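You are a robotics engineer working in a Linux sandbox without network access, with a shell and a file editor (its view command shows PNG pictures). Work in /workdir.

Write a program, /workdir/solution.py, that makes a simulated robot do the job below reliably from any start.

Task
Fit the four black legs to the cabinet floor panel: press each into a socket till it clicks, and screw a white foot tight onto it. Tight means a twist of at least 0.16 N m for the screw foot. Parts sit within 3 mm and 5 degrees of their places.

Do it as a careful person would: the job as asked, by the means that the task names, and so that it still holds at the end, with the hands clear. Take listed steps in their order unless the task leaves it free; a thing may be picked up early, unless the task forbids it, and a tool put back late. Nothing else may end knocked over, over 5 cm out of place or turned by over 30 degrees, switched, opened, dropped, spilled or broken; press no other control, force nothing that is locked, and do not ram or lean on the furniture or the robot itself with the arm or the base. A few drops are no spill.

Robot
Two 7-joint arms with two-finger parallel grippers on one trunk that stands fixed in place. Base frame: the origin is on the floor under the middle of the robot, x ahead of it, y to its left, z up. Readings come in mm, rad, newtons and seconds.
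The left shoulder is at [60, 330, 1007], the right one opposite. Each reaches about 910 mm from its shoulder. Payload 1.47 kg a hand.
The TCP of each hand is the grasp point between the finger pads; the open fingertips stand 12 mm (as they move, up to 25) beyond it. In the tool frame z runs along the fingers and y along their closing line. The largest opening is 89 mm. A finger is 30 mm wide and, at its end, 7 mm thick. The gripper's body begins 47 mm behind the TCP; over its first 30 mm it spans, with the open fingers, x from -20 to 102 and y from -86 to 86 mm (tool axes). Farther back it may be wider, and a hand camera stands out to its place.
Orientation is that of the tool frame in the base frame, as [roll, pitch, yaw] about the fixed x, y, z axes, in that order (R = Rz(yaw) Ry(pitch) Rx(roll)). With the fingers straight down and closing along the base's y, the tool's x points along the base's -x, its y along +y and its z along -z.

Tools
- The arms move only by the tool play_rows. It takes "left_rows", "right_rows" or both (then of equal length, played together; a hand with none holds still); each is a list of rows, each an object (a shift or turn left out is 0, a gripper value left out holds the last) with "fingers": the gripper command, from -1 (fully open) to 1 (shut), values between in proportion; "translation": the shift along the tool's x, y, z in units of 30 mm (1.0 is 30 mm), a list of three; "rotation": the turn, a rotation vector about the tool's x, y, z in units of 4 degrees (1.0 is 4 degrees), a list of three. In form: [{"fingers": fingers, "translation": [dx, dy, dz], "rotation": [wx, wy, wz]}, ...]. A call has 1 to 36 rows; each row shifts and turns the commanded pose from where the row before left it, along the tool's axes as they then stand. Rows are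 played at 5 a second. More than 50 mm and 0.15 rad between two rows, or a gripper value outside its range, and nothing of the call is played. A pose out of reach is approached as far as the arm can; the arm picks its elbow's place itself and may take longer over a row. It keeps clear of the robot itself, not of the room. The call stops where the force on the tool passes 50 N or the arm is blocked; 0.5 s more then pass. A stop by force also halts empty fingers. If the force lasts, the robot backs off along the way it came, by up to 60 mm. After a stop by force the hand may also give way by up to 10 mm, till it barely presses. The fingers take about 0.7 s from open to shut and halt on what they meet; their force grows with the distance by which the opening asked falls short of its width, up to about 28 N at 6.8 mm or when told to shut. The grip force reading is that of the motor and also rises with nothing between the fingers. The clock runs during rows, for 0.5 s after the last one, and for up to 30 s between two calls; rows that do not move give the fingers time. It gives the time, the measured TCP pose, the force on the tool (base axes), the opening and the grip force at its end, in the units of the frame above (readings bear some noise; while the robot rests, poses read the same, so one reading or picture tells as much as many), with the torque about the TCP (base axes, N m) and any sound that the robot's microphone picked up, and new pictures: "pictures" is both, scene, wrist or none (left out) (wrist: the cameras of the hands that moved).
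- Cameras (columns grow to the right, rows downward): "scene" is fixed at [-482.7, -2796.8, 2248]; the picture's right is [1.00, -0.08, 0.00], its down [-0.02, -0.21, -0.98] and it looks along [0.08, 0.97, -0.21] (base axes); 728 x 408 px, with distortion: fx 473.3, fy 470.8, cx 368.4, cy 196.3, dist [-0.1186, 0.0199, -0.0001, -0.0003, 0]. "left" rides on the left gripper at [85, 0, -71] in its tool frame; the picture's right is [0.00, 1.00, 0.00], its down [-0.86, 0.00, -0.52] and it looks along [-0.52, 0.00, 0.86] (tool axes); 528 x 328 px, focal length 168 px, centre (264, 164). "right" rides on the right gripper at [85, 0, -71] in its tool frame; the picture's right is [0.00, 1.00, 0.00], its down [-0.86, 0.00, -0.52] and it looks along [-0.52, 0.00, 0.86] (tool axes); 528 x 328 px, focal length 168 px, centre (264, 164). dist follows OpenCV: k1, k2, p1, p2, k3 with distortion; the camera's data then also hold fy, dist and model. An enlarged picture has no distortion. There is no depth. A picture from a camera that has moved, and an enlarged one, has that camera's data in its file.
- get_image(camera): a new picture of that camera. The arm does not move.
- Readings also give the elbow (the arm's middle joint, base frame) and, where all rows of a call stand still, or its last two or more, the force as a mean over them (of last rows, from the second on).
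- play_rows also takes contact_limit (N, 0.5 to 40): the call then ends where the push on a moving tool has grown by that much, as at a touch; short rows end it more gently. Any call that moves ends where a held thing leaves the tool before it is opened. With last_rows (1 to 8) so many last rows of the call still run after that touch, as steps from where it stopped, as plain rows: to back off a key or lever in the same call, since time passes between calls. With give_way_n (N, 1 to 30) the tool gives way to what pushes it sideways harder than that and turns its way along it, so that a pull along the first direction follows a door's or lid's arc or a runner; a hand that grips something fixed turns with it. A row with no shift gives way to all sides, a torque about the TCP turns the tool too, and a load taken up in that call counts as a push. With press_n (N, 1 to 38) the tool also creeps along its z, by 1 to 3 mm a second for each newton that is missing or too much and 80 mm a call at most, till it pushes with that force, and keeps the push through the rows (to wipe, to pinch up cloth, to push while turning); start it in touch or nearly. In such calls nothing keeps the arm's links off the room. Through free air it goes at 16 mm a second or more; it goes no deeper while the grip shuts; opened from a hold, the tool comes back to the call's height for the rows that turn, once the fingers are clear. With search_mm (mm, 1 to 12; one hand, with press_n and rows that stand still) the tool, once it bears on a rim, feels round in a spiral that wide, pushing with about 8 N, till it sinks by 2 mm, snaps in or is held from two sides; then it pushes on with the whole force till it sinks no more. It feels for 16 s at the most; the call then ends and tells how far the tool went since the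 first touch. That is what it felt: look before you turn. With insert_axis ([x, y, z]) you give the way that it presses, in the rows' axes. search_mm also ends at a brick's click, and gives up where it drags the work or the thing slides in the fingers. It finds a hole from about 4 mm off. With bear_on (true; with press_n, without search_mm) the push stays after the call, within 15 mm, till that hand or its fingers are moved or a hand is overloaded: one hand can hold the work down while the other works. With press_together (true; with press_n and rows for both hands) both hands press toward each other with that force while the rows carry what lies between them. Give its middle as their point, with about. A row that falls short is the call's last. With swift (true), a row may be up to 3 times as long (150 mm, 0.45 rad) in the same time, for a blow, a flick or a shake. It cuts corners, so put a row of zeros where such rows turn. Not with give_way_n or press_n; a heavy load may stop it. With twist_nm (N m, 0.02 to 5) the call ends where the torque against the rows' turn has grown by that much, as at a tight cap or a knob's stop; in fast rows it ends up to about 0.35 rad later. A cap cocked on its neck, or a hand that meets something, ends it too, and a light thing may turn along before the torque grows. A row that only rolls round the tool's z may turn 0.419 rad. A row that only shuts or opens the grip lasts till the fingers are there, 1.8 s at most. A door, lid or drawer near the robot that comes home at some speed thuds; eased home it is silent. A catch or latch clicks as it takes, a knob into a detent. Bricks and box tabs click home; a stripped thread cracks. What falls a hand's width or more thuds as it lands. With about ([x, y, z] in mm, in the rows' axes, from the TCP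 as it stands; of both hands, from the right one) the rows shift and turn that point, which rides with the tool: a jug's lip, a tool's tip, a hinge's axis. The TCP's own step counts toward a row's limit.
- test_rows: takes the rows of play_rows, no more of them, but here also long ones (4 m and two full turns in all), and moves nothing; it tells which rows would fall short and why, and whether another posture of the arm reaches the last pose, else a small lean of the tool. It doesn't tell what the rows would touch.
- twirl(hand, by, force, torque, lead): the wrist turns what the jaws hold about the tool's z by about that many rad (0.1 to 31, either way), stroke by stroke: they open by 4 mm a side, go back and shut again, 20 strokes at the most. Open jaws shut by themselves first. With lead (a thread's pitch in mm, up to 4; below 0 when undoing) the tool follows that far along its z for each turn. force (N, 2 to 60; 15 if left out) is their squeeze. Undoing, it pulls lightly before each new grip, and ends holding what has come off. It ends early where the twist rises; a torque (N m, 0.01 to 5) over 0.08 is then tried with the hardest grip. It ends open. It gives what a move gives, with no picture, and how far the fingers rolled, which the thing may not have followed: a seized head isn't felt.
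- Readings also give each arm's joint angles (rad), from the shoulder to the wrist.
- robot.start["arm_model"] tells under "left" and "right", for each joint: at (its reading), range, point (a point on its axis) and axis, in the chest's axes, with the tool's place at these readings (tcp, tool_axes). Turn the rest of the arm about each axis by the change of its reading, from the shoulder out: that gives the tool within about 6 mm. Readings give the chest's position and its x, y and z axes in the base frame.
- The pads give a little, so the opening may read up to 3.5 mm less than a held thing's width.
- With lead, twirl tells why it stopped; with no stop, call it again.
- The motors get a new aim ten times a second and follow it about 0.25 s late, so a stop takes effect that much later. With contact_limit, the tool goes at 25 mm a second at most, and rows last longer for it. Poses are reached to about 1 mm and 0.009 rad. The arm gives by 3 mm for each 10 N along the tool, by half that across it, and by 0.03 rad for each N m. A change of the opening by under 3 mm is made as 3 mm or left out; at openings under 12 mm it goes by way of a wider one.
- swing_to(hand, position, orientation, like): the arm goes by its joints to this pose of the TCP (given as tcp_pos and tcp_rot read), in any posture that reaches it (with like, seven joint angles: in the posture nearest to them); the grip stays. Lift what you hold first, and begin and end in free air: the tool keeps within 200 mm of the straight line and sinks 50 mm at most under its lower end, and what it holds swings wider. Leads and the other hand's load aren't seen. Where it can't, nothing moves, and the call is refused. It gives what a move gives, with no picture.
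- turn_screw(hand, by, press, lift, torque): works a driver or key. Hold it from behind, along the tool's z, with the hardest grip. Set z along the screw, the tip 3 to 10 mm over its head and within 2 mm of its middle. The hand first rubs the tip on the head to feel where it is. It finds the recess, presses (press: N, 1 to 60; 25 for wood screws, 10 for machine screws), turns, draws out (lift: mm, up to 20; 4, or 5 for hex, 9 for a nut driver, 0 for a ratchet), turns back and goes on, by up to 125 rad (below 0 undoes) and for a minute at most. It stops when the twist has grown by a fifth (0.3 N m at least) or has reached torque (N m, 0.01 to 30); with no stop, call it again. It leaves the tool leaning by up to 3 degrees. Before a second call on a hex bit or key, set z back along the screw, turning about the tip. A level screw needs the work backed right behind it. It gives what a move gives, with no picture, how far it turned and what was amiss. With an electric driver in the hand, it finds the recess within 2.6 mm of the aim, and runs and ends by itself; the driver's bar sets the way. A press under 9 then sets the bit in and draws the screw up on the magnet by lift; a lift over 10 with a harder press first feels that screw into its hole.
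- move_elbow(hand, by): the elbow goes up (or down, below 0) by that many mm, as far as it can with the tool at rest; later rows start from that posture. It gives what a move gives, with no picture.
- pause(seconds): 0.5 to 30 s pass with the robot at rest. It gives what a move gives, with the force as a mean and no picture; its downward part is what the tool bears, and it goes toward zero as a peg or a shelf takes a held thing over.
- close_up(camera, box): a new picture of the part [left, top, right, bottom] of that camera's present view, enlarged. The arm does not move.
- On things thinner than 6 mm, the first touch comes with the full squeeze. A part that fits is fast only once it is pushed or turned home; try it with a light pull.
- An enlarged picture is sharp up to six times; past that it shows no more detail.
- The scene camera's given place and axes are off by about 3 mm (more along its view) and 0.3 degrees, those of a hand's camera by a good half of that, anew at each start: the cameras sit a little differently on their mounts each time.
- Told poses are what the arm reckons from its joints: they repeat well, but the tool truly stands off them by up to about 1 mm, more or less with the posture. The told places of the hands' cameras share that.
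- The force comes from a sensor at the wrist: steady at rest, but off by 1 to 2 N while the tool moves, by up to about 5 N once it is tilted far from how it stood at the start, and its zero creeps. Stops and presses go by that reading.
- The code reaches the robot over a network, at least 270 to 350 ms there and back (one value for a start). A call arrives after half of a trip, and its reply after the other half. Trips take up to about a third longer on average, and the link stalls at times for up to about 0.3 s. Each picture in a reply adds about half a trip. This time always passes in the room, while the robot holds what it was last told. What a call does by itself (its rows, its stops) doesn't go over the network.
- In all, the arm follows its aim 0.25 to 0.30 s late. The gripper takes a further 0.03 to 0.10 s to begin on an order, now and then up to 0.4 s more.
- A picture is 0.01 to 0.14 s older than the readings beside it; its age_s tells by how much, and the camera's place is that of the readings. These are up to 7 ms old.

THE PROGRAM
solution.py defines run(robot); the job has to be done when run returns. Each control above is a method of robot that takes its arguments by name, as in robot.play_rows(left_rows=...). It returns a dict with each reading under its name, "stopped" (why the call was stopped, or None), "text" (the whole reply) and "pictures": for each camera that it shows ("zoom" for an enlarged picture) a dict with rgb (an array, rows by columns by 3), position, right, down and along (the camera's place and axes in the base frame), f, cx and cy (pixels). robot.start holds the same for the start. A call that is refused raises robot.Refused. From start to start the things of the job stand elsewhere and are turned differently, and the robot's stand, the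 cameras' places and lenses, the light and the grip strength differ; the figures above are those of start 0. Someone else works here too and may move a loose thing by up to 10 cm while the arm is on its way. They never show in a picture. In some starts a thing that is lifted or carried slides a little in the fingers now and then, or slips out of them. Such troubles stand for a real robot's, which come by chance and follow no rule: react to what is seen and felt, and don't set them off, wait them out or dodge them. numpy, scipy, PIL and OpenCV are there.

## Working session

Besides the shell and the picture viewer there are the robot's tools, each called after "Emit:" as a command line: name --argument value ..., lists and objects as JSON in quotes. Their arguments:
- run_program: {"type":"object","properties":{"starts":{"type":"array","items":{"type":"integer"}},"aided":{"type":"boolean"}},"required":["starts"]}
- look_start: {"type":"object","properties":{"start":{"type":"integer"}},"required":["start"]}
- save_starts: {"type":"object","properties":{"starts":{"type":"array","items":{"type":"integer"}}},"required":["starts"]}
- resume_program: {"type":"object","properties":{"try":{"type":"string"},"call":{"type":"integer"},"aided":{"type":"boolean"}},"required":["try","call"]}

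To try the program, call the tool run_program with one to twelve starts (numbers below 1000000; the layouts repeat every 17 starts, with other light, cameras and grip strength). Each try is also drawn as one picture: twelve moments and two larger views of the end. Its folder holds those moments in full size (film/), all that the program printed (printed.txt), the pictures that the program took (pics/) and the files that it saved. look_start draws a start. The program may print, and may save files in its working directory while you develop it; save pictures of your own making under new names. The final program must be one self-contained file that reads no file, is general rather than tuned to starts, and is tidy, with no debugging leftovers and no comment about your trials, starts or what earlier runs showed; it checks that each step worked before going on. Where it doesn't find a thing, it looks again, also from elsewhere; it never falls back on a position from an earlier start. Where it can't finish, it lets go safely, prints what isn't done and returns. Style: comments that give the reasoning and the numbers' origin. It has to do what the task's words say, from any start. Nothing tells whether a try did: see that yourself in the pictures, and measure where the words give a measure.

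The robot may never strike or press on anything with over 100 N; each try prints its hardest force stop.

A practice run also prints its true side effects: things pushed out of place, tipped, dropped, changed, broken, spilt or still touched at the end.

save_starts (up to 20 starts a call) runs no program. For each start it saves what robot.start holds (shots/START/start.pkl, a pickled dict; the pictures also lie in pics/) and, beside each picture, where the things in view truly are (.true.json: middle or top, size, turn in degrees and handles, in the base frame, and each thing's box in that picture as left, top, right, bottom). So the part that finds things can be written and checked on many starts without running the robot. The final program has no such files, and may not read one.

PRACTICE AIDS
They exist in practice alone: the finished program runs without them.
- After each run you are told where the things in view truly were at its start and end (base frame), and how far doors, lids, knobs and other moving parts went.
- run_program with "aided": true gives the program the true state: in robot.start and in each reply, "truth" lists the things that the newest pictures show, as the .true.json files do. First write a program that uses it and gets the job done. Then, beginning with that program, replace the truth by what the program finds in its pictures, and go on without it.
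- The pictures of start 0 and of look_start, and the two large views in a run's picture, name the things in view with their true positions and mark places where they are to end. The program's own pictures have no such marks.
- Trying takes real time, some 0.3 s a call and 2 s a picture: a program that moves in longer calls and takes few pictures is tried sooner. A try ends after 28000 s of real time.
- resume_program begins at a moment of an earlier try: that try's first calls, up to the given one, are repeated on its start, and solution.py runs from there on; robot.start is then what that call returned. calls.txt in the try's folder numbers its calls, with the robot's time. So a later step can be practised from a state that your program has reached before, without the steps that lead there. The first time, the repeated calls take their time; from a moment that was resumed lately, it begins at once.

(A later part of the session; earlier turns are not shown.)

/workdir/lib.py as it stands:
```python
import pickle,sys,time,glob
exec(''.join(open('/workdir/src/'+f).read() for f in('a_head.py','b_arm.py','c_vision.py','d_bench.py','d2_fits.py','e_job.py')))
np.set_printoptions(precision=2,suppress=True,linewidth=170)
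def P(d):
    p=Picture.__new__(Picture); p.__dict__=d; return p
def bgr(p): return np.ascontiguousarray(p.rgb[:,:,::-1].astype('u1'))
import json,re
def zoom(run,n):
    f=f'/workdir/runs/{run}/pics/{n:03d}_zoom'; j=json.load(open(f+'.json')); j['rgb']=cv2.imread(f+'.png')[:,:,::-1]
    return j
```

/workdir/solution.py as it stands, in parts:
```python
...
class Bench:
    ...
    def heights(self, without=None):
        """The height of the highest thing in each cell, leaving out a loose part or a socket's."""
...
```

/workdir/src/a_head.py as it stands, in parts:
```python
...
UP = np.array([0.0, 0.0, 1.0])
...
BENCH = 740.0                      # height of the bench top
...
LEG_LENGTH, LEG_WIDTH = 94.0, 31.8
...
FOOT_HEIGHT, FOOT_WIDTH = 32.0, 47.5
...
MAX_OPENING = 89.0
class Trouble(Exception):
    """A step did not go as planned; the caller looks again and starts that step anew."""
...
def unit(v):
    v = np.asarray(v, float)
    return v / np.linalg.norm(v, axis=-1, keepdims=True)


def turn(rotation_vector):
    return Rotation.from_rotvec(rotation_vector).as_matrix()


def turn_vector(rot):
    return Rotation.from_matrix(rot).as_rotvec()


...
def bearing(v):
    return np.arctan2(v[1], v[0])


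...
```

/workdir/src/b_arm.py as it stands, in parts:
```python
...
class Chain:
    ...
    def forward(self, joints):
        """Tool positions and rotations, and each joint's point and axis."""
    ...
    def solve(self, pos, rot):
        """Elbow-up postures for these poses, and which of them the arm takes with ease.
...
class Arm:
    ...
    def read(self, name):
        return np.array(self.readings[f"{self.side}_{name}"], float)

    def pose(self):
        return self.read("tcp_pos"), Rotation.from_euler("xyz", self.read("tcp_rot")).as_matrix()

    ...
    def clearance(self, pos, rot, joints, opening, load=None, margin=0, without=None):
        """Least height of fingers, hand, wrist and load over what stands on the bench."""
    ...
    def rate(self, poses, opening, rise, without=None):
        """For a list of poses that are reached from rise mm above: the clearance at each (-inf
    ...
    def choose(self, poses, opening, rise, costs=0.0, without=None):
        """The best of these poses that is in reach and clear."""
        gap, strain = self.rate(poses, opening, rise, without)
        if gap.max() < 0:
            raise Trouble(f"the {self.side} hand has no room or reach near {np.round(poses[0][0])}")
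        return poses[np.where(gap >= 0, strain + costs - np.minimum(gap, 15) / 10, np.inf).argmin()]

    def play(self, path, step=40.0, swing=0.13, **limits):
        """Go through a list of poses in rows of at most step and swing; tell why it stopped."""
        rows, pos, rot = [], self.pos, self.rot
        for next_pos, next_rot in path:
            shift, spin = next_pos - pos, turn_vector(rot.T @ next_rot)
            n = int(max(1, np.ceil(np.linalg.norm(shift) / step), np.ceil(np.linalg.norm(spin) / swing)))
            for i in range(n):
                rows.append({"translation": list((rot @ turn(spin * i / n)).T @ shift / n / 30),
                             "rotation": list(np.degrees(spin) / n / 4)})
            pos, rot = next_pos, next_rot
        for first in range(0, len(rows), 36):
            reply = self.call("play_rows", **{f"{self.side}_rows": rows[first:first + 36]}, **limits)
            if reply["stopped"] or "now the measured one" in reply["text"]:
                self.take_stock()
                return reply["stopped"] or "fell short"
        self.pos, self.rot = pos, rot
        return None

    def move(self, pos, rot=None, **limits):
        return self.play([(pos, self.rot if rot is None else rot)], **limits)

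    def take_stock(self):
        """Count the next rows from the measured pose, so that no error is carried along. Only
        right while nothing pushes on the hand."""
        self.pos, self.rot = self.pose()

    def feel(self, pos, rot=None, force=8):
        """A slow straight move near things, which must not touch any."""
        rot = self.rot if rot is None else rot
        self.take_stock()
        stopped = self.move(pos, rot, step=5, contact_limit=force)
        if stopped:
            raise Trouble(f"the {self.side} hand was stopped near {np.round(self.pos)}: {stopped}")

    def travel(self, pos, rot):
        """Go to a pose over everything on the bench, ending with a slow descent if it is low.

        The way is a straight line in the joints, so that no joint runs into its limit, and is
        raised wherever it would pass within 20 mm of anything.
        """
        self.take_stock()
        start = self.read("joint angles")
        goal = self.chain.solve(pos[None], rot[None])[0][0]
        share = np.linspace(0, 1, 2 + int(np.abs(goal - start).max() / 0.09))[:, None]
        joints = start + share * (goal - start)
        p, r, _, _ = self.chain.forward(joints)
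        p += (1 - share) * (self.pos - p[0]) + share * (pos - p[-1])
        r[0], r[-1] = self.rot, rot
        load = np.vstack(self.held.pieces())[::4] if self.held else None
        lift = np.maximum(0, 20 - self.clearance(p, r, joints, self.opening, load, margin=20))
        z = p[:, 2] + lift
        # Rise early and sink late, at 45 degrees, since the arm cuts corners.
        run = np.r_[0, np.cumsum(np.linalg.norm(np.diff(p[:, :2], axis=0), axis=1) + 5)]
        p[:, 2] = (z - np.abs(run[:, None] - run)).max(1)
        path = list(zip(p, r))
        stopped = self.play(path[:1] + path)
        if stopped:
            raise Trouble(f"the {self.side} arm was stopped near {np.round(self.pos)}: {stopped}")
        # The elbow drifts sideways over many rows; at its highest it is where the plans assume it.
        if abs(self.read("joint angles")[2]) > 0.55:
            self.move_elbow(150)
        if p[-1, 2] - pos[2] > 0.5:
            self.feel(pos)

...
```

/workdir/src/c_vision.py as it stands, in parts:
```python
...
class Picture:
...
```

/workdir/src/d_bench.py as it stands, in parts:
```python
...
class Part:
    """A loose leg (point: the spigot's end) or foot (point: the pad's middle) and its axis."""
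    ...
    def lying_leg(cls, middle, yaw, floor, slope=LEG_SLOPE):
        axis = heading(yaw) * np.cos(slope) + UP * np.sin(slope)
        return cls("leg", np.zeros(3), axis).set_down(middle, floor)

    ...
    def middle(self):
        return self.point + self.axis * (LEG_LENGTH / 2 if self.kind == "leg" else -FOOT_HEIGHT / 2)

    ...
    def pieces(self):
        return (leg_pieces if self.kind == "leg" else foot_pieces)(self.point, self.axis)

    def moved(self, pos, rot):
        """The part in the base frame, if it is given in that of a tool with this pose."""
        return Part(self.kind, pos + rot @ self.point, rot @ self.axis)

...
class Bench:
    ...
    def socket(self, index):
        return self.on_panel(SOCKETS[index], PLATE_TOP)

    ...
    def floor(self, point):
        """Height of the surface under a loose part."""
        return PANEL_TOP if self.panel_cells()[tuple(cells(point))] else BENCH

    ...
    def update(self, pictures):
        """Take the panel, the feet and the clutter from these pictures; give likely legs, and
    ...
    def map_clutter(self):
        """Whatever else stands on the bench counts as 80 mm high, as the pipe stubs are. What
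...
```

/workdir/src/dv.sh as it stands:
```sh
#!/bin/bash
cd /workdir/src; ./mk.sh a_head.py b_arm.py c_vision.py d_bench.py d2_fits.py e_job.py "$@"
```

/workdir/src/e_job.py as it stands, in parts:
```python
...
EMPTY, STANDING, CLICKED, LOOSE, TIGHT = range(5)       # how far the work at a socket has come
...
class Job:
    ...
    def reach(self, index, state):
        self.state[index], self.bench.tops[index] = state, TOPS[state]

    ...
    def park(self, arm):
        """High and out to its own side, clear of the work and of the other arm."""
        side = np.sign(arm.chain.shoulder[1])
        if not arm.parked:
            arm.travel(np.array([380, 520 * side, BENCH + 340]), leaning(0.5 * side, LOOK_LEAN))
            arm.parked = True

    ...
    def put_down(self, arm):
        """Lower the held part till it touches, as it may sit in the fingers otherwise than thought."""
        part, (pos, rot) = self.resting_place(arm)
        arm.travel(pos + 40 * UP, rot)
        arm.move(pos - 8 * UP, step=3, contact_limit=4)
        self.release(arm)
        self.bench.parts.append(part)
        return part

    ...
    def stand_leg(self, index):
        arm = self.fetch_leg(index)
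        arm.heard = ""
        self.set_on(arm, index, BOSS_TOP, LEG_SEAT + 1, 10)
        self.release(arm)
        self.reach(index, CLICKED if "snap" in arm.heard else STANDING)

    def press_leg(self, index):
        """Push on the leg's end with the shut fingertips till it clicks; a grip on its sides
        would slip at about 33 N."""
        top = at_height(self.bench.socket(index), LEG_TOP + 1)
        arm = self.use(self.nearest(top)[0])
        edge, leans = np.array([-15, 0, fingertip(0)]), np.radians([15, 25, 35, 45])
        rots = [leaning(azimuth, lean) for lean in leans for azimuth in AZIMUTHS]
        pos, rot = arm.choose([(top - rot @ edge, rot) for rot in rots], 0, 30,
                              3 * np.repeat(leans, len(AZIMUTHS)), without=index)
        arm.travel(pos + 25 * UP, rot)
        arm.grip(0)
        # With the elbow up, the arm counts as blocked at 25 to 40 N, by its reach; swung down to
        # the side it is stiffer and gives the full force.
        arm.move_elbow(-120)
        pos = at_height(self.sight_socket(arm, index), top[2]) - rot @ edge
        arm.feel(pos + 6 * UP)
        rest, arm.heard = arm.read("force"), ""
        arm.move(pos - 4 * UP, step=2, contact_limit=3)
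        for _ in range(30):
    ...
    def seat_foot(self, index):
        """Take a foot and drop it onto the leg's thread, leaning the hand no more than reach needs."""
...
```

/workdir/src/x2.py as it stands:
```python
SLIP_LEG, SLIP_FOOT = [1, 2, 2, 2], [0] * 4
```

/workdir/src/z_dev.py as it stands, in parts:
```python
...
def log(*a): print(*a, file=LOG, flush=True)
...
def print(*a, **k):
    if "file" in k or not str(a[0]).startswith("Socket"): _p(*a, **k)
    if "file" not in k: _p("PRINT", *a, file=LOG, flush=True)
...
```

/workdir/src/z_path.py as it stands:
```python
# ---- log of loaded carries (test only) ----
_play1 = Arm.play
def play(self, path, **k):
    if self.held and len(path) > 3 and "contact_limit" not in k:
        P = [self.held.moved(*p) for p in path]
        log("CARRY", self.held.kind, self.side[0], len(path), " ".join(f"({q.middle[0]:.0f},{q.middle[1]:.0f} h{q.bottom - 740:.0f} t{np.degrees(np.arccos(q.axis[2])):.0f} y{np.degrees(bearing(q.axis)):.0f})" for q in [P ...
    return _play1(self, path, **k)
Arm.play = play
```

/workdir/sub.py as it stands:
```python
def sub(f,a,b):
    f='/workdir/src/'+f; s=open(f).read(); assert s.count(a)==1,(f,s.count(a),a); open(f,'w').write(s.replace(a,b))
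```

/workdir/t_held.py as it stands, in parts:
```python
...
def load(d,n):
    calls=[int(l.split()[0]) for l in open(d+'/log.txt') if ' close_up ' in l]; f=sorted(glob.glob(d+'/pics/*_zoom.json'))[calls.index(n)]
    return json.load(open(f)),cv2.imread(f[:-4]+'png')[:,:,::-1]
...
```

```bash
cd /workdir; cat > kin.py <<'EOF'
"""Kinematic dry run of the planning on the 17 saved layouts."""
exec(open('/workdir/lib.py').read())
class Fake:
    class Refused(Exception): pass
    def __init__(s, start): s.start = start; s.log = []
    def play_rows(s, left_rows=None, right_rows=None, **k):
        arm = s.job.arms[0 if left_rows else 1]; rows = left_rows or right_rows
        pos, rot = arm.pose(); out = {"stopped": None, "text": ""}; tr = []
        for r in rows:
            t, w = 30 * np.array(r.get("translation", [0, 0, 0])), np.radians(4 * np.array(r.get("rotation", [0, 0, 0])))
            assert np.linalg.norm(t) <= 50 and np.linalg.norm(w) <= .15, (t, w)
            pos, rot = pos + rot @ t, rot @ turn(w); tr.append((pos, rot))
            if "fingers" in r:
                o = (1 - r["fingers"]) / 2 * MAX_OPENING
                out[arm.side + "_grip_width"] = o if o > 1 else (LEG_WIDTH if arm.opening < 50 else FOOT_WIDTH)
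        q, easy = arm.chain.solve(np.array([p for p, _ in tr]), np.array([r for _, r in tr]))
        s.log.append((arm.side, arm.held, tr, q, k, sys._getframe(3).f_code.co_name))
        out[arm.side + "_tcp_pos"], out[arm.side + "_tcp_rot"], out[arm.side + "_joint angles"] = pos, Rotation.from_matrix(rot).as_euler("xyz"), q[-1]
        return out
    def move_elbow(s, **k): return {}
def make(n):
    start = pickle.load(open(f'/workdir/shots/{n}/start.pkl', 'rb')); g = pickle.load(open(f'/workdir/data/g{n}.pkl', 'rb'))
    rb = Fake(start); job = rb.job = Job(rb); b = job.bench
    pics = [P(dict(d.__dict__ if hasattr(d, '__dict__') else d)) if not isinstance(d, dict) else Picture(d) for d in g['survey']]
    b.update(pics)
    b.parts += [Part.lying_leg(np.array(t['centre']), np.radians(t['yaw']), BENCH) for t in g['truth'] if t['name'] == 'cabinet leg'][:4]
    b.map_clutter(); job.stale = False
    job.sight = lambda *a: None; job.sight_held = lambda *a: None; job.sight_socket = lambda arm, i: b.socket(i)
    return rb, job
def dry(n, show=False):
    rb, job = make(n)
    for a in job.arms: job.park(a)
    for i in range(4): job.stand_leg(i); job.reach(i, CLICKED)
    for i in range(4): job.seat_foot(i); job.reach(i, TIGHT)
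    S = {'leg': [], 'foot': []}; Q = []; carries = []; last = None
    for side, held, tr, q, k, who in rb.log:
        if who == 'travel': Q.append(q)
        if held and who == 'travel':
            parts = [held.moved(*p) for p in tr]
            S[held.kind] += [(p.middle[0], p.middle[2] - 757, p.bottom - 740) for p in parts]
            if last is held: carries[-1][1].extend(parts)
            else: carries.append((held.kind + side[0], parts))
            last = held
    if show:
        for k, P_ in carries:
            print(k, len(P_), " ".join(f"({q.middle[0]:.0f},{q.middle[1]:.0f} h{q.bottom - 740:.0f} t{np.degrees(np.arccos(min(1,q.axis[2]))):.0f} y{np.degrees(bearing(q.axis)):.0f})" for q in [P_[int(round(i))] for i in np.linspace(0, len(P_) - 1, 6)]))
    return S, np.vstack(Q), carries
if __name__ == '__main__':
    ns = [int(a) for a in sys.argv[1:]] or range(17); T = {'leg': [], 'foot': []}; QQ = []; nc = 0; t0 = time.process_time()
    for n in ns:
        try: S, Q, c = dry(n, len(ns) < 3)
        except Trouble as e: print(n, 'TROUBLE', e); continue
        for k in T: T[k] += S[k]
        QQ.append(Q); nc += len(c)
    for k in T:
        a = np.array(T[k]); m = len(ns)
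        print(k, f"rows/run {len(a)/m:.0f}  mean fall {a[:,1].mean():.0f}  sum fall/run {a[:,1].sum()/m:.0f}  rows fall>50: {(a[:,1]>50).sum()/m:.0f}  >110: {(a[:,1]>110).sum()/m:.0f}  x<550&fall>30: {((a[:,0]<550)&(a[:,1]>30)).sum()/m:.0f}")
    Q = np.vstack(QQ); print('carries/run', nc / len(ns), 'travel rows', len(Q) / len(ns), 'q min', Q.min(0), 'max', Q.max(0), 'cpu', time.process_time() - t0)
EOF
python3 kin.py 12; python3 kin.py; python3 -c "
import pickle; s=pickle.load(open('/workdir/shots/0/start.pkl','rb')); print(s['arm_model']['left']['range'])"
```

```text
legl 25 (825,217 h40 t93 y-141) (801,172 h33 t79 y-132) (772,98 h58 t60 y-124) (751,29 h43 t44 y-119) (728,-60 h38 t22 y-115) (711,-145 h60 t0 y42)
legl 24 (638,222 h25 t93 y-121) (628,233 h20 t81 y-109) (621,218 h20 t67 y-98) (630,171 h20 t45 y-87) (657,124 h38 t26 y-79) (711,77 h60 t0 y-29)
legr 37 (407,75 h25 t93 y-66) (449,73 h45 t91 y-82) (494,49 h58 t80 y-97) (537,-3 h58 t56 y-109) (566,-67 h103 t29 y-118) (585,-145 h72 t0 y-130)
legl 41 (542,260 h46 t93 y-59) (555,237 h77 t86 y-85) (569,201 h34 t70 y-115) (580,162 h75 t49 y-142) (585,120 h56 t25 y-167) (585,76 h60 t0 y-42)
footr 10 (724,-322 h25 t0 y90) (726,-300 h39 t0 y-86) (728,-255 h70 t0 y-82) (727,-233 h87 t0 y-80) (722,-188 h137 t0 y-74) (711,-145 h138 t0 y-157)
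footl 14 (438,-116 h25 t0 y92) (492,-99 h42 t1 y-68) (544,-75 h61 t1 y-61) (615,-27 h88 t1 y-52) (657,11 h108 t1 y-47) (711,76 h138 t0 y-11)
footr 7 (570,-238 h52 t0 y110) (570,-238 h78 t0 y110) (570,-238 h78 t0 y110) (584,-191 h137 t0 y-74) (586,-168 h137 t0 y-72) (585,-144 h138 t0 y102)
footr 16 (696,-242 h57 t0 y130) (695,-223 h110 t0 y-47) (687,-158 h151 t0 y-52) (666,-75 h120 t0 y-56) (631,3 h112 t0 y-51) (585,77 h138 t0 y141)
leg rows/run 127  mean fall 69  sum fall/run 8729  rows fall>50: 87  >110: 8  x<550&fall>30: 28
foot rows/run 47  mean fall 96  sum fall/run 4494  rows fall>50: 40  >110: 20  x<550&fall>30: 4
carries/run 8.0 travel rows 587.0 q min [-0.54 -0.56  0.    1.   -1.11  0.66 -2.89] max [0.91 1.02 0.   2.3  1.2  1.84 2.5 ] cpu 8.441596857
leg rows/run 177  mean fall 60  sum fall/run 10689  rows fall>50: 104  >110: 5  x<550&fall>30: 27
foot rows/run 56  mean fall 98  sum fall/run 5500  rows fall>50: 47  >110: 26  x<550&fall>30: 6
carries/run 10.058823529411764 travel rows 697.6470588235294 q min [-0.81 -0.61  0.    0.67 -1.67  0.32 -3.11] max [1.24 1.24 0.   2.55 1.71 1.89 3.08] cpu 169.360427847
[[-3.05433, 3.05433], [-2.02458, 2.05949], [-3.05433, 3.05433], [-0.05236, 3.15905], [-3.05433, 3.05433], [-1.65806, 3.10669], [-3.05433, 3.05433]]
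```

```bash
cd /workdir; cat > e1.py <<'EOF'
from sub import sub
s=open('src/b_arm.py').read()
a=s.index('    def travel(self, pos, rot):'); b=s.index('        if stopped:\n            raise Trouble(f"the {self.side} arm was stopped')
s=s[:a]+'''    def route(self, pos, rot):
        """Positions and rotations, a row apart, that lead over everything to a pose or above it.

        The way is a straight line in the joints, so that no joint runs into its limit, and is
        raised wherever it would pass within 20 mm of anything. A part is carried no higher than
        that and at 125 mm/s, so that it does not go far if it slips.
        """
        start = self.read("joint angles")
        goal = self.chain.solve(pos[None], rot[None])[0][0]
        share = np.linspace(0, 1, 2 + int(np.abs(goal - start).max() / 0.02))[:, None]
        joints = start + share * (goal - start)
        p, r, _, _ = self.chain.forward(joints)
        p += (1 - share) * (self.pos - p[0]) + share * (pos - p[-1])
        r[0], r[-1] = self.rot, rot
        load = np.vstack(self.held.pieces())[::4] if self.held else None
        lift = 20 - self.clearance(p, r, joints, self.opening, load, margin=20)
        for at in (0, -1) if self.held else (slice(None),):
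            lift[at] = np.maximum(lift[at], 0)
        # Rise early and sink late, at 45 degrees, since the arm cuts corners.
        run = np.r_[0, np.cumsum(np.linalg.norm(np.diff(p[:, :2], axis=0), axis=1) + 1)]
        p[:, 2] = (p[:, 2] + lift - np.abs(run[:, None] - run)).max(1)
        rows = np.maximum(np.linalg.norm(np.diff(p, axis=0), axis=1) / (25 if self.held else 35),
                          np.linalg.norm(turn_vector(r[:-1].transpose(0, 2, 1) @ r[1:]), axis=1) / 0.12)
        kept = np.r_[0, np.flatnonzero(np.diff(np.floor(np.cumsum(rows)))) + 1, -1]
        return p[kept], r[kept]

    def exposure(self, pos, rot):
        """How long and how high a part is carried on the way to a pose: 1 for a row at 100 mm."""
        p, r = self.route(pos, rot)
        return ((p + r @ self.held.middle)[:, 2] - BENCH).sum() / 100

    def travel(self, pos, rot):
        """Go to a pose by its route, ending with a slow descent if it is low."""
        self.take_stock()
        p, r = self.route(pos, rot)
        stopped = self.play(list(zip(p[:1], r[:1])) + list(zip(p, r)))
'''+s[b:]
s=s.replace('def play(self, path, step=40.0, swing=0.13, **limits)','def play(self, path, step=45.0, swing=0.148, **limits)')
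open('src/b_arm.py','w').write(s)
EOF
python3 e1.py; python3 kin.py 12; python3 kin.py
```

```text
legl 21 (825,217 h38 t93 y-141) (801,171 h33 t79 y-132) (773,101 h77 t61 y-124) (751,32 h43 t44 y-120) (725,-73 h38 t19 y-114) (711,-144 h60 t0 y32)
legl 18 (638,222 h25 t93 y-121) (631,233 h23 t84 y-112) (621,210 h20 t62 y-95) (633,165 h20 t43 y-86) (674,105 h53 t17 y-75) (711,76 h60 t0 y32)
legr 26 (407,75 h25 t93 y-66) (451,72 h24 t91 y-83) (500,44 h26 t77 y-99) (540,-7 h37 t54 y-110) (568,-72 h104 t27 y-118) (585,-145 h76 t0 y-136)
legl 33 (542,260 h48 t93 y-59) (553,241 h88 t87 y-80) (569,202 h29 t70 y-115) (579,165 h72 t50 y-140) (585,118 h57 t24 y-168) (585,76 h60 t0 y-66)
footr 12 (724,-322 h27 t0 y90) (726,-311 h39 t0 y-90) (728,-266 h52 t0 y-84) (725,-210 h113 t0 y-77) (719,-177 h137 t0 y-72) (711,-144 h138 t0 y-105)
footl 19 (438,-116 h25 t0 y92) (499,-96 h35 t1 y-67) (551,-70 h77 t1 y-60) (625,-19 h65 t1 y-51) (662,17 h114 t1 y-46) (711,77 h138 t0 y-37)
footr 8 (570,-238 h58 t0 y110) (570,-238 h90 t0 y110) (574,-227 h104 t0 y-73) (580,-211 h124 t0 y-75) (586,-166 h137 t0 y-72) (585,-144 h138 t0 y-45)
footr 20 (696,-242 h68 t0 y130) (695,-217 h138 t0 y-25) (679,-118 h151 t0 y-56) (659,-57 h111 t0 y-55) (633,1 h97 t0 y-51) (585,76 h138 t0 y-103)
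leg rows/run 98  mean fall 68  sum fall/run 6617  rows fall>50: 63  >110: 6  x<550&fall>30: 15
foot rows/run 59  mean fall 96  sum fall/run 5668  rows fall>50: 50  >110: 28  x<550&fall>30: 4
carries/run 8.0 travel rows 478.0 q min [-0.54 -0.56  0.    1.   -1.11  0.66 -2.89] max [0.91 1.02 0.   2.3  1.2  1.84 2.5 ] cpu 8.825905921
leg rows/run 140  mean fall 58  sum fall/run 8149  rows fall>50: 81  >110: 4  x<550&fall>30: 18
foot rows/run 66  mean fall 97  sum fall/run 6445  rows fall>50: 56  >110: 31  x<550&fall>30: 7
carries/run 10.058823529411764 travel rows 568.5294117647059 q min [-0.81 -0.6   0.    0.67 -1.67  0.32 -3.11] max [1.24 1.24 0.   2.55 1.71 1.89 3.05] cpu 167.865388331
```

```bash
cd /workdir; cat > e2.py <<'EOF'
from sub import sub
sub('b_arm.py','''        """The best of these poses that is in reach and clear."""
        gap, strain = self.rate(poses, opening, rise, without)
        if gap.max() < 0:
            raise Trouble(f"the {self.side} hand has no room or reach near {np.round(poses[0][0])}")
''','''        """The best of these poses that is in reach and clear; with a part, after a short, low carry."""
        gap, strain = self.rate(poses, opening, rise, without)
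        if gap.max() < 0:
            raise Trouble(f"the {self.side} hand has no room or reach near {np.round(poses[0][0])}")
        for i in np.flatnonzero(gap >= 0) if self.held else []:
            p, r = self.route(poses[i][0] + rise * UP, poses[i][1])
            strain[i] += K1 * ((p + r @ self.held.middle)[:, 2] - BENCH).sum()
''')
s=open('src/b_arm.py').read()
a=s.index('    def exposure('); b=s.index('    def travel(')
s=s[:a]+s[b:]
open('src/b_arm.py','w').write(s)
EOF
python3 e2.py; sed -i 's/^class Fake:/import os\nK1,K2,K3=map(float,os.environ.get("K","0.004 0 0").split())\nclass Fake:/' kin.py; (K="0.004 0 0" python3 kin.py > k1.txt &  K="0.015 0 0" python3 kin.py > k2.txt; wait); cat k1.txt k2.txt
```

```text
leg rows/run 114  mean fall 51  sum fall/run 5824  rows fall>50: 52  >110: 0  x<550&fall>30: 23
foot rows/run 66  mean fall 96  sum fall/run 6319  rows fall>50: 55  >110: 29  x<550&fall>30: 7
carries/run 10.058823529411764 travel rows 544.9411764705883 q min [-0.81 -0.6   0.    0.67 -1.67  0.32 -3.11] max [1.24 1.24 0.   2.55 1.71 1.87 3.05] cpu 223.207304064
leg rows/run 114  mean fall 51  sum fall/run 5787  rows fall>50: 52  >110: 0  x<550&fall>30: 23
foot rows/run 66  mean fall 96  sum fall/run 6295  rows fall>50: 55  >110: 29  x<550&fall>30: 7
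carries/run 10.058823529411764 travel rows 545.6470588235294 q min [-0.81 -0.6   0.    0.51 -1.67  0.32 -3.11] max [1.24 1.24 0.   2.55 1.71 1.87 3.05] cpu 223.592709085
```

```bash
cd /workdir; (python3 kin.py 11 13 | grep -v foot > k1.txt &  python3 kin.py 8 14 | grep -v foot > k2.txt; wait); cat k1.txt k2.txt | cut -c1-170
```

```text
legr 25 (444,107 h25 t93 y-171) (518,87 h57 t92 y-162) (605,36 h53 t77 y-155) (656,-19 h37 t56 y-155) (695,-92 h43 t26 y-158) (709,-146 h60 t0 y97)
legl 23 (501,199 h25 t93 y129) (512,148 h38 t90 y111) (515,95 h34 t74 y80) (544,96 h51 t54 y61) (635,99 h56 t23 y41) (709,75 h60 t0 y-154)
legl 21 (624,200 h25 t93 y35) (619,200 h20 t92 y15) (613,201 h20 t91 y-13) (608,201 h20 t91 y-39) (603,201 h20 t92 y-67) (600,200 h40 t93 y-90)
legr 19 (600,200 h25 t93 y-90) (549,175 h20 t80 y-77) (526,116 h34 t64 y-70) (533,8 h38 t40 y-63) (555,-71 h38 t21 y-59) (583,-147 h60 t0 y-103)
legl 12 (439,322 h49 t93 y-28) (447,317 h37 t92 y-33) (467,302 h37 t92 y-48) (493,275 h37 t91 y-68) (511,253 h21 t92 y-83) (520,240 h40 t93 y-90)
legl 18 (520,240 h25 t93 y-90) (505,234 h20 t86 y-87) (490,194 h20 t65 y-81) (501,152 h20 t46 y-75) (539,102 h45 t20 y-67) (583,75 h60 t0 y-104)
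legr 19 (561,289 h34 t93 y-91) (558,248 h44 t79 y-79) (570,190 h56 t63 y-70) (609,101 h39 t40 y-61) (650,33 h38 t22 y-56) (709,-42 h60 t0 y69)
legl 19 (492,150 h25 t93 y86) (487,150 h20 t80 y72) (506,168 h23 t64 y59) (571,194 h57 t40 y44) (636,198 h55 t21 y35) (709,178 h60 t0 y-131)
legl 22 (661,316 h25 t93 y72) (645,316 h21 t92 y52) (624,317 h20 t91 y24) (598,318 h20 t91 y-9) (577,319 h20 t92 y-37) (560,320 h40 t93 y-60)
legl 20 (560,320 h50 t93 y-60) (548,265 h34 t82 y-63) (542,180 h42 t63 y-66) (545,109 h38 t45 y-66) (562,16 h38 t20 y-64) (583,-42 h60 t0 y73)
legl 19 (774,331 h25 t93 y128) (760,329 h20 t92 y148) (741,327 h20 t91 y168) (708,324 h20 t92 y-164) (679,322 h20 t92 y-143) (640,320 h40 t93 y-120)
legl 18 (640,320 h25 t93 y-120) (609,340 h20 t85 y-111) (552,329 h20 t64 y-95) (532,284 h19 t45 y-84) (547,218 h43 t19 y-71) (583,178 h60 t0 y7)
leg rows/run 118  mean fall 47  sum fall/run 5505  rows fall>50: 46  >110: 0  x<550&fall>30: 31
carries/run 10.0 travel rows 554.5 q min [-0.54 -0.57  0.    0.67 -1.67  0.58 -2.85] max [1.   1.07 0.   2.55 1.71 1.79 2.56] cpu 27.812458758
legr 19 (388,68 h25 t93 y-3) (439,19 h19 t79 y-9) (493,-32 h20 t64 y-12) (570,-98 h38 t43 y-14) (634,-149 h39 t23 y-14) (707,-197 h60 t0 y78)
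legl 21 (516,154 h25 t93 y-151) (543,175 h20 t85 y-133) (562,168 h20 t67 y-111) (593,117 h20 t44 y-94) (650,57 h38 t19 y-82) (707,25 h60 t0 y161)
legl 18 (767,216 h46 t93 y11) (744,205 h52 t95 y-2) (694,186 h54 t97 y-29) (650,174 h57 t97 y-51) (593,163 h21 t94 y-76) (560,160 h40 t93 y-90)
legl 18 (560,160 h25 t93 y-90) (545,124 h22 t83 y-89) (526,32 h37 t61 y-86) (528,-52 h38 t41 y-83) (553,-147 h42 t16 y-78) (581,-196 h60 t0 y-64)
legl 27 (684,165 h25 t93 y76) (670,163 h20 t92 y49) (651,161 h20 t91 y14) (630,161 h20 t91 y-27) (614,161 h20 t92 y-61) (600,160 h40 t93 y-90)
legl 18 (600,160 h25 t93 y-90) (580,157 h20 t85 y-89) (550,130 h20 t64 y-86) (543,98 h20 t46 y-83) (556,51 h58 t19 y-76) (581,25 h60 t0 y-58)
legl 20 (486,118 h25 t93 y-98) (489,43 h20 t74 y-92) (517,-52 h36 t53 y-86) (555,-116 h38 t37 y-81) (631,-178 h51 t17 y-73) (707,-196 h60 t0 y-117)
legl 24 (777,201 h25 t93 y51) (744,180 h20 t98 y25) (702,164 h48 t101 y-3) (639,153 h89 t100 y-38) (581,152 h97 t96 y-65) (520,160 h40 t93 y-90)
legl 18 (520,160 h25 t93 y-90) (512,145 h20 t83 y-87) (523,91 h28 t59 y-77) (560,50 h50 t41 y-69) (641,20 h52 t16 y-58) (707,24 h60 t0 y-21)
legl 15 (738,103 h56 t93 y-15) (709,110 h56 t92 y-27) (660,122 h91 t92 y-46) (621,132 h100 t92 y-59) (566,147 h75 t92 y-77) (520,160 h40 t93 y-90)
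legl 18 (520,160 h25 t93 y-90) (503,118 h20 t82 y-89) (489,17 h19 t58 y-84) (500,-66 h20 t39 y-80) (542,-158 h42 t14 y-73) (581,-196 h60 t0 y143)
legl 20 (662,128 h50 t93 y137) (644,131 h83 t84 y148) (612,140 h92 t73 y173) (593,148 h54 t73 y-166) (573,157 h27 t82 y-140) (560,160 h40 t93 y-120)
legl 18 (560,160 h25 t93 y-120) (540,171 h20 t84 y-113) (506,150 h19 t61 y-99) (504,110 h20 t43 y-89) (540,51 h50 t17 y-77) (581,25 h60 t0 y90)
leg rows/run 127  mean fall 51  sum fall/run 6469  rows fall>50: 60  >110: 0  x<550&fall>30: 27
carries/run 10.5 travel rows 550.0 q min [-0.54 -0.57  0.    0.82 -1.51  0.58 -2.83] max [0.92 1.1  0.   2.39 0.97 1.87 2.55] cpu 27.944963918
```

```bash
cd /workdir; cat > roll.py <<'EOF'
import sys; sys.argv=sys.argv[:1]
exec(open('kin.py').read().split("if __name__")[0])
for n in (12,8):
    rb, job = make(n)
    for a in job.arms: job.park(a)
    for i in range(4): job.stand_leg(i); job.reach(i, CLICKED)
    for side, held, tr, q, k, who in rb.log:
        if held and who=='travel': print(n, side, ' '.join(f"{np.degrees(np.arcsin(r[2,1])):.0f}" for p,r in tr[::2]))
EOF
K="0 0 0" python3 roll.py; echo; python3 roll.py
```

```text
12 left 0 3 8 12 14 15 15 13 9 4 -0
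12 left 0 -2 -5 -9 -12 -13 -11 -7 -2
12 right 0 -5 -16 -27 -37 -45 -50 -49 -44 -37 -27 -16 -6
12 left -8 -8 -16 -24 -30 -37 -42 -45 -45 -44 -41 -36 -30 -23 -16 -8 -0
8 right -8 -11 -18 -25 -31 -36 -40 -43 -44 -44 -42 -39 -35 -30 -25 -18 -12 -5
8 right -0
8 left 0 -0 -1 -3 -5 -8 -9 -9 -7 -4 -0
8 left 0 -0 -1 -0 1 1 1 1 0
8 left 0 -4 -12 -19 -25 -31 -36 -40 -42 -43 -42 -40 -36 -31 -25 -19 -12 -5
8 left -0
8 left 0 0 1 1 1 0 0 -0 -1 -1 -1 -1 -0 0
8 left -0 -4 -13 -22 -31 -38 -43 -46 -46 -43 -38 -31 -24 -15 -6 -0

12 left 0 3 8 12 14 15 15 13 9 4 -0
12 left 0 -2 -5 -9 -12 -13 -11 -7 -2
12 right 0 -5 -14 -23 -27 -28 -25 -19 -10 -0
12 left -8 -13 -23 -30 -33 -32 -26 -17 -5
8 right -8 -12 -21 -27 -30 -29 -25 -18 -9 -0
8 left 0 -0 -1 -2 -4 -5 -6 -6 -4 -2 0
8 left 0 -0 -1 -0 1 1 1 1 0
8 left 0 -3 -10 -15 -18 -17 -14 -9 -1
8 left 0 0 1 1 1 0 0 -0 -1 -1 -1 -1 -0 0
8 left 0 -5 -16 -23 -28 -28 -23 -15 -5
```

```bash
cd /workdir; cat > e3.py <<'EOF'
from sub import sub
sub('b_arm.py','''        p, r, _, _ = self.chain.forward(joints)
        p += (1 - share) * (self.pos - p[0]) + share * (pos - p[-1])
''','''        p, r, points, _ = self.chain.forward(joints)
        if self.held:
            # From jaws that slant, a slipping part would slide off sideways and roll far.
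            closing, wrist = r[:, :, 1], points[:, 5]
            slant = np.arcsin(closing[:, 2:])
            level = turn(unit(np.cross(closing, UP)) * ((1 - share) * slant[0] + share * slant[-1] - slant))
            p, r = wrist + (level @ (p - wrist)[..., None])[..., 0] if K2 else p, level @ r
        p += (1 - share) * (self.pos - p[0]) + share * (pos - p[-1])
''')
EOF
python3 e3.py; (K="0.004 1 0" python3 kin.py 12 8 | grep -v foot > k1.txt &  K="0.004 0 0" python3 kin.py 12 8 | grep -v foot > k2.txt; wait); cat k1.txt k2.txt | cut -c1-170
```

```text
legl 20 (825,217 h25 t93 y-141) (770,188 h20 t77 y-129) (711,117 h38 t57 y-114) (688,53 h58 t43 y-105) (686,-52 h38 t22 y-91) (711,-144 h60 t0 y108)
legl 17 (638,222 h25 t93 y-121) (645,227 h20 t83 y-111) (665,207 h20 t65 y-102) (695,148 h20 t38 y-99) (706,103 h58 t18 y-100) (711,76 h60 t0 y30)
legr 17 (407,75 h25 t93 y-66) (422,69 h20 t82 y-58) (474,39 h20 t62 y-56) (540,-30 h38 t37 y-62) (570,-94 h45 t17 y-68) (585,-145 h60 t0 y23)
legl 19 (542,260 h54 t93 y-59) (581,255 h97 t81 y-63) (626,224 h54 t65 y-71) (651,149 h20 t42 y-83) (634,96 h47 t24 y-91) (585,77 h60 t0 y-133)
legr 21 (388,68 h25 t93 y-3) (463,73 h20 t76 y-12) (550,47 h44 t58 y-23) (632,-19 h52 t38 y-34) (683,-108 h38 t19 y-42) (707,-197 h60 t0 y-69)
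legl 20 (516,154 h25 t93 y-151) (531,170 h20 t83 y-133) (552,151 h20 t64 y-113) (581,114 h20 t47 y-101) (635,62 h38 t24 y-90) (707,25 h60 t0 y-96)
legl 18 (767,216 h46 t93 y11) (744,202 h52 t95 y-2) (694,186 h54 t97 y-29) (654,177 h57 t97 y-51) (597,165 h27 t94 y-76) (560,160 h40 t93 y-90)
legl 18 (560,160 h25 t93 y-90) (570,122 h28 t83 y-90) (589,33 h56 t62 y-95) (590,-47 h51 t44 y-100) (577,-142 h41 t19 y-104) (581,-196 h60 t0 y40)
legl 27 (684,165 h25 t93 y76) (668,165 h20 t92 y49) (650,163 h20 t91 y14) (629,159 h20 t91 y-27) (611,159 h20 t92 y-61) (600,160 h40 t93 y-90)
legl 16 (600,160 h27 t93 y-90) (618,145 h50 t80 y-91) (635,100 h48 t59 y-96) (627,53 h39 t40 y-103) (600,20 h58 t19 y-106) (581,24 h60 t0 y-51)
leg rows/run 96  mean fall 53  sum fall/run 5069  rows fall>50: 49  >110: 0  x<550&fall>30: 7
carries/run 9.0 travel rows 505.0 q min [-0.54 -0.56  0.    0.97 -1.51  0.56 -2.89] max [0.91 1.06 0.   2.39 1.2  1.87 2.49] cpu 25.202464093
legl 20 (825,217 h40 t93 y-141) (798,170 h48 t78 y-130) (766,96 h46 t58 y-115) (745,34 h56 t42 y-104) (724,-57 h38 t21 y-90) (711,-144 h60 t0 y-88)
legl 17 (638,222 h25 t93 y-121) (631,232 h24 t83 y-111) (625,216 h20 t65 y-102) (642,157 h20 t38 y-99) (671,111 h45 t19 y-100) (711,76 h60 t0 y0)
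legr 18 (407,75 h25 t93 y-66) (399,62 h20 t83 y-58) (434,-2 h20 t57 y-62) (474,-49 h20 t37 y-72) (535,-107 h41 t14 y-84) (585,-145 h60 t0 y-116)
legl 18 (542,260 h25 t93 y-59) (535,233 h20 t81 y-64) (536,188 h20 t57 y-80) (541,158 h20 t41 y-91) (552,114 h53 t17 y-105) (585,76 h60 t0 y-92)
legr 19 (388,68 h25 t93 y-3) (444,19 h20 t78 y-11) (497,-28 h20 t62 y-21) (572,-93 h38 t38 y-34) (631,-145 h39 t20 y-42) (707,-197 h60 t0 y-169)
legl 20 (516,154 h25 t93 y-151) (543,175 h20 t85 y-133) (563,168 h20 t67 y-113) (586,130 h20 t49 y-103) (641,66 h38 t23 y-95) (707,25 h60 t0 y16)
legl 18 (767,216 h46 t93 y11) (744,205 h52 t95 y-2) (694,186 h54 t97 y-29) (650,174 h57 t97 y-51) (593,164 h21 t94 y-76) (560,160 h40 t93 y-90)
legl 18 (560,160 h25 t93 y-90) (542,118 h26 t81 y-90) (523,22 h38 t58 y-96) (523,-56 h38 t39 y-101) (550,-156 h52 t13 y-103) (581,-196 h60 t0 y-66)
legl 27 (684,165 h25 t93 y76) (669,163 h20 t92 y49) (651,162 h20 t91 y14) (630,161 h20 t91 y-27) (614,161 h20 t92 y-61) (600,160 h40 t93 y-90)
legl 17 (600,160 h25 t93 y-90) (575,152 h20 t80 y-92) (560,128 h20 t61 y-100) (553,91 h25 t37 y-114) (556,61 h57 t20 y-124) (581,25 h60 t0 y-128)
leg rows/run 96  mean fall 48  sum fall/run 4615  rows fall>50: 40  >110: 0  x<550&fall>30: 17
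carries/run 9.0 travel rows 502.5 q min [-0.54 -0.56  0.    0.02 -1.51  0.51 -2.89] max [0.91 1.49 0.   2.39 1.2  1.87 2.51] cpu 25.190284103
```

```bash
cd /workdir; cat > e4.py <<'EOF'
from sub import sub
sub('b_arm.py','''            p, r = wrist + (level @ (p - wrist)[..., None])[..., 0] if K2 else p, level @ r
''','''            p, r = wrist + (level @ (p - wrist)[..., None])[..., 0], level @ r
''')
sub('b_arm.py','''            strain[i] += K1 * ((p + r @ self.held.middle)[:, 2] - BENCH).sum()
''','''            strain[i] += ((p + r @ self.held.middle)[:, 2] - BENCH).sum() / 250
''')
sub('b_arm.py','''        lift = 20 - self.clearance(p, r, joints, self.opening, load, margin=20)
        for at in (0, -1) if self.held else (slice(None),):
            lift[at] = np.maximum(lift[at], 0)
''','''        lift = 20 - self.clearance(p, r, joints, self.opening, load, margin=20)
        fixed = [0, -1] if self.held else slice(None)       # where the way must not sink
        lift[fixed] = np.maximum(lift[fixed], 0)
''')
EOF
python3 e4.py; cat >> kin.py <<'EOF'
    print('q7 beyond 2.9:', (np.abs(Q[:,6])>2.9).sum(), Q[np.abs(Q[:,6])>2.9][:4])
EOF
(python3 kin.py 0 1 2 3 4 5 6 7 8 > k1.txt &  python3 kin.py 9 10 11 12 13 14 15 16 > k2.txt; wait); cat k1.txt k2.txt | cut -c1-170; grep -n "points\[:, 5\]" src/b_arm.py
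```

```text
leg rows/run 110  mean fall 56  sum fall/run 6160  rows fall>50: 61  >110: 1  x<550&fall>30: 14
foot rows/run 67  mean fall 95  sum fall/run 6385  rows fall>50: 54  >110: 30  x<550&fall>30: 7
carries/run 9.88888888888889 travel rows 532.0 q min [-0.81 -0.6   0.    0.44 -1.51  0.3  -3.11] max [1.24 1.24 0.   2.45 1.2  1.87 3.05] cpu 109.71745688899999
q7 beyond 2.9: 10 [[ 0.18 -0.38  0.    2.14  0.    1.38 -2.96]
 [ 0.18 -0.38  0.    2.14  0.    1.38 -2.96]
 [ 0.03 -0.37  0.    2.21  0.    1.3  -3.11]
 [ 0.03 -0.37  0.    2.21  0.    1.3  -3.11]]
leg rows/run 116  mean fall 52  sum fall/run 6018  rows fall>50: 55  >110: 0  x<550&fall>30: 17
foot rows/run 64  mean fall 97  sum fall/run 6246  rows fall>50: 55  >110: 29  x<550&fall>30: 7
carries/run 10.25 travel rows 559.5 q min [-0.63 -0.57  0.    0.67 -1.67  0.29 -3.  ] max [1.24 1.1  0.   2.55 1.71 1.85 2.56] cpu 98.058966997
q7 beyond 2.9: 3 [[ 0.14  0.14  0.    1.8   0.    1.21 -3.  ]
 [ 0.14  0.14  0.    1.8   0.    1.21 -3.  ]
 [ 0.11  0.11  0.    1.81  0.03  1.21 -2.94]]
123:        elbow, wrist, flange = points[:, 3], points[:, 5], pos - 170 * rot[:, :, 2]
205:            closing, wrist = r[:, :, 1], points[:, 5]
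```

```bash
cd /workdir; grep -h "PRINT Socket" runs/0[12]*/log.txt runs/03*/log.txt | sed -E 's/\[[^]]*\]//g; s/Socket [0-9]: //; s/row [0-9]+/row N/' | cut -c1-120 | sort | uniq -c | sort -rn | head -20; grep -l "is no longer at" runs/*/log.txt; cat > q4.py <<'EOF'
import sys; sys.argv=sys.argv[:1]
exec(open('kin.py').read().split("if __name__")[0])
for n in range(9):
    rb, job = make(n)
    for a in job.arms: job.park(a)
    for i in range(4): job.stand_leg(i); job.reach(i, CLICKED)
    for i in range(4): job.seat_foot(i); job.reach(i, TIGHT)
    for side, held, tr, q, k, who in rb.log:
        if q[:,3].min()<.62: print(n, side, who, held and held.kind, q[:,3].round(2), tr[q[:,3].argmin()][0], tr[0][0], tr[-1][0])
EOF
python3 q4.py
```

```text
     36 PRINT no loose leg is to be seen within reach; looking again.
     24 PRINT the left arm was stopped near : injected slip; looking again.
     20 PRINT there is no room to put the leg down; looking again.
     12 PRINT the right arm was stopped near : injected slip; looking again.
     12 PRINT the leg is no longer at ; looking again.
      8 PRINT the leg did not click.
      5 PRINT the right arm was stopped near : stopped in row N (right hand): the held thing left the tool; the commanded pose i
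      5 PRINT the fingers closed to 35.5 mm on the leg; looking again.
      4 PRINT the left arm was stopped near : stopped in row N (left hand): the held thing left the tool; the commanded pose is 
      4 PRINT the fingers closed to 35.9 mm on the leg; looking again.
      3 PRINT the fingers closed to 50.8 mm on the foot; looking again.
      3 PRINT the fingers closed to 36.5 mm on the leg; looking again.
      2 PRINT the leg does not go into its place.
      2 PRINT the fingers closed to 0.0 mm on the foot.
      1 PRINT the socket is no longer at ; looking again.
      1 PRINT the leg is no longer at .
      1 PRINT the foot is no longer at .
      1 PRINT no loose foot is to be seen within reach; looking again.
runs/019_start6/log.txt
runs/023_start8/log.txt
runs/028_start10/log.txt
runs/028_start11/log.txt
runs/028_start12/log.txt
runs/029_start14/log.txt
2 left travel leg [0.74 0.74 0.74 0.74 0.7  0.67 0.61 0.57 0.54 0.48 0.44 0.48 0.59 0.66 0.7  0.74 0.75 0.77 0.78 0.78] [698.35  48.89 868.84] [769.1  239.36 824.72] [ 707.   -128.07  870.43]
```

```bash
cd /workdir; cat > e5.py <<'EOF'
from sub import sub
sub('b_arm.py','''            strain[i] += ((p + r @ self.held.middle)[:, 2] - BENCH).sum() / 250
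''','''            heights = (p + r @ self.held.middle)[:, 2] - BENCH
            strain[i] += heights.sum() / 250 + (~self.chain.solve(p, r)[1]).sum() / 4
''')
sub('e_job.py','''        arm.travel(pos + 40 * UP, rot)
        arm.move(pos - 8''','''        arm.travel(pos + 25 * UP, rot)
        arm.move(pos - 8''')
EOF
python3 e5.py; echo 'SLIP_LEG, SLIP_FOOT = [2,2,2,2], [0]*4' > src/x2.py; src/dv.sh z_dev.py z_path.py x2.py z_slip.py; sed -i 's/np.arccos(q.axis\[2\])/np.arccos(min(1, q.axis[2]))/' src/z_path.py solution.py; cat st.py
```

```text
import sys,glob,re
# compact story of runs matching a prefix
for d in sorted(glob.glob(f'/workdir/runs/{sys.argv[1]}*')):
    print('==',d.split('/')[-1]); n=0; last=None; cnt=0
    for l in open(d+'/log.txt'):
        m=re.match(r' *(\d+) t',l)
        if m: n=int(m.group(1))
        if 'passed its limit' in l and m: print(n,'FORCE STOP',l[:90])
        if 'injected slip' in l or 'FOUND' in l: continue
        if re.search('ODD .|PRINT|INJECTED|Traceback|Error',l):
            t=re.sub(r' +',' ',l.strip()).replace('PRINT ','').replace('; looking again.','').replace('; the commanded pose is now the measured one','').replace('.0','').replace('Socket ','S')[:150]
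            k=re.sub(r'[-\d.]+','',t)
            if len(sys.argv)<3 and t.startswith('INJ'): continue
            cnt+=1
            if cnt<=40 and (k!=last or not t.startswith('ODD')): print(n,t)
            if t.startswith('ODD'): last=k
            if t.startswith('INJ') or 'held thing' in t: last=None
        if 'INJECTED' in l: last=None
```

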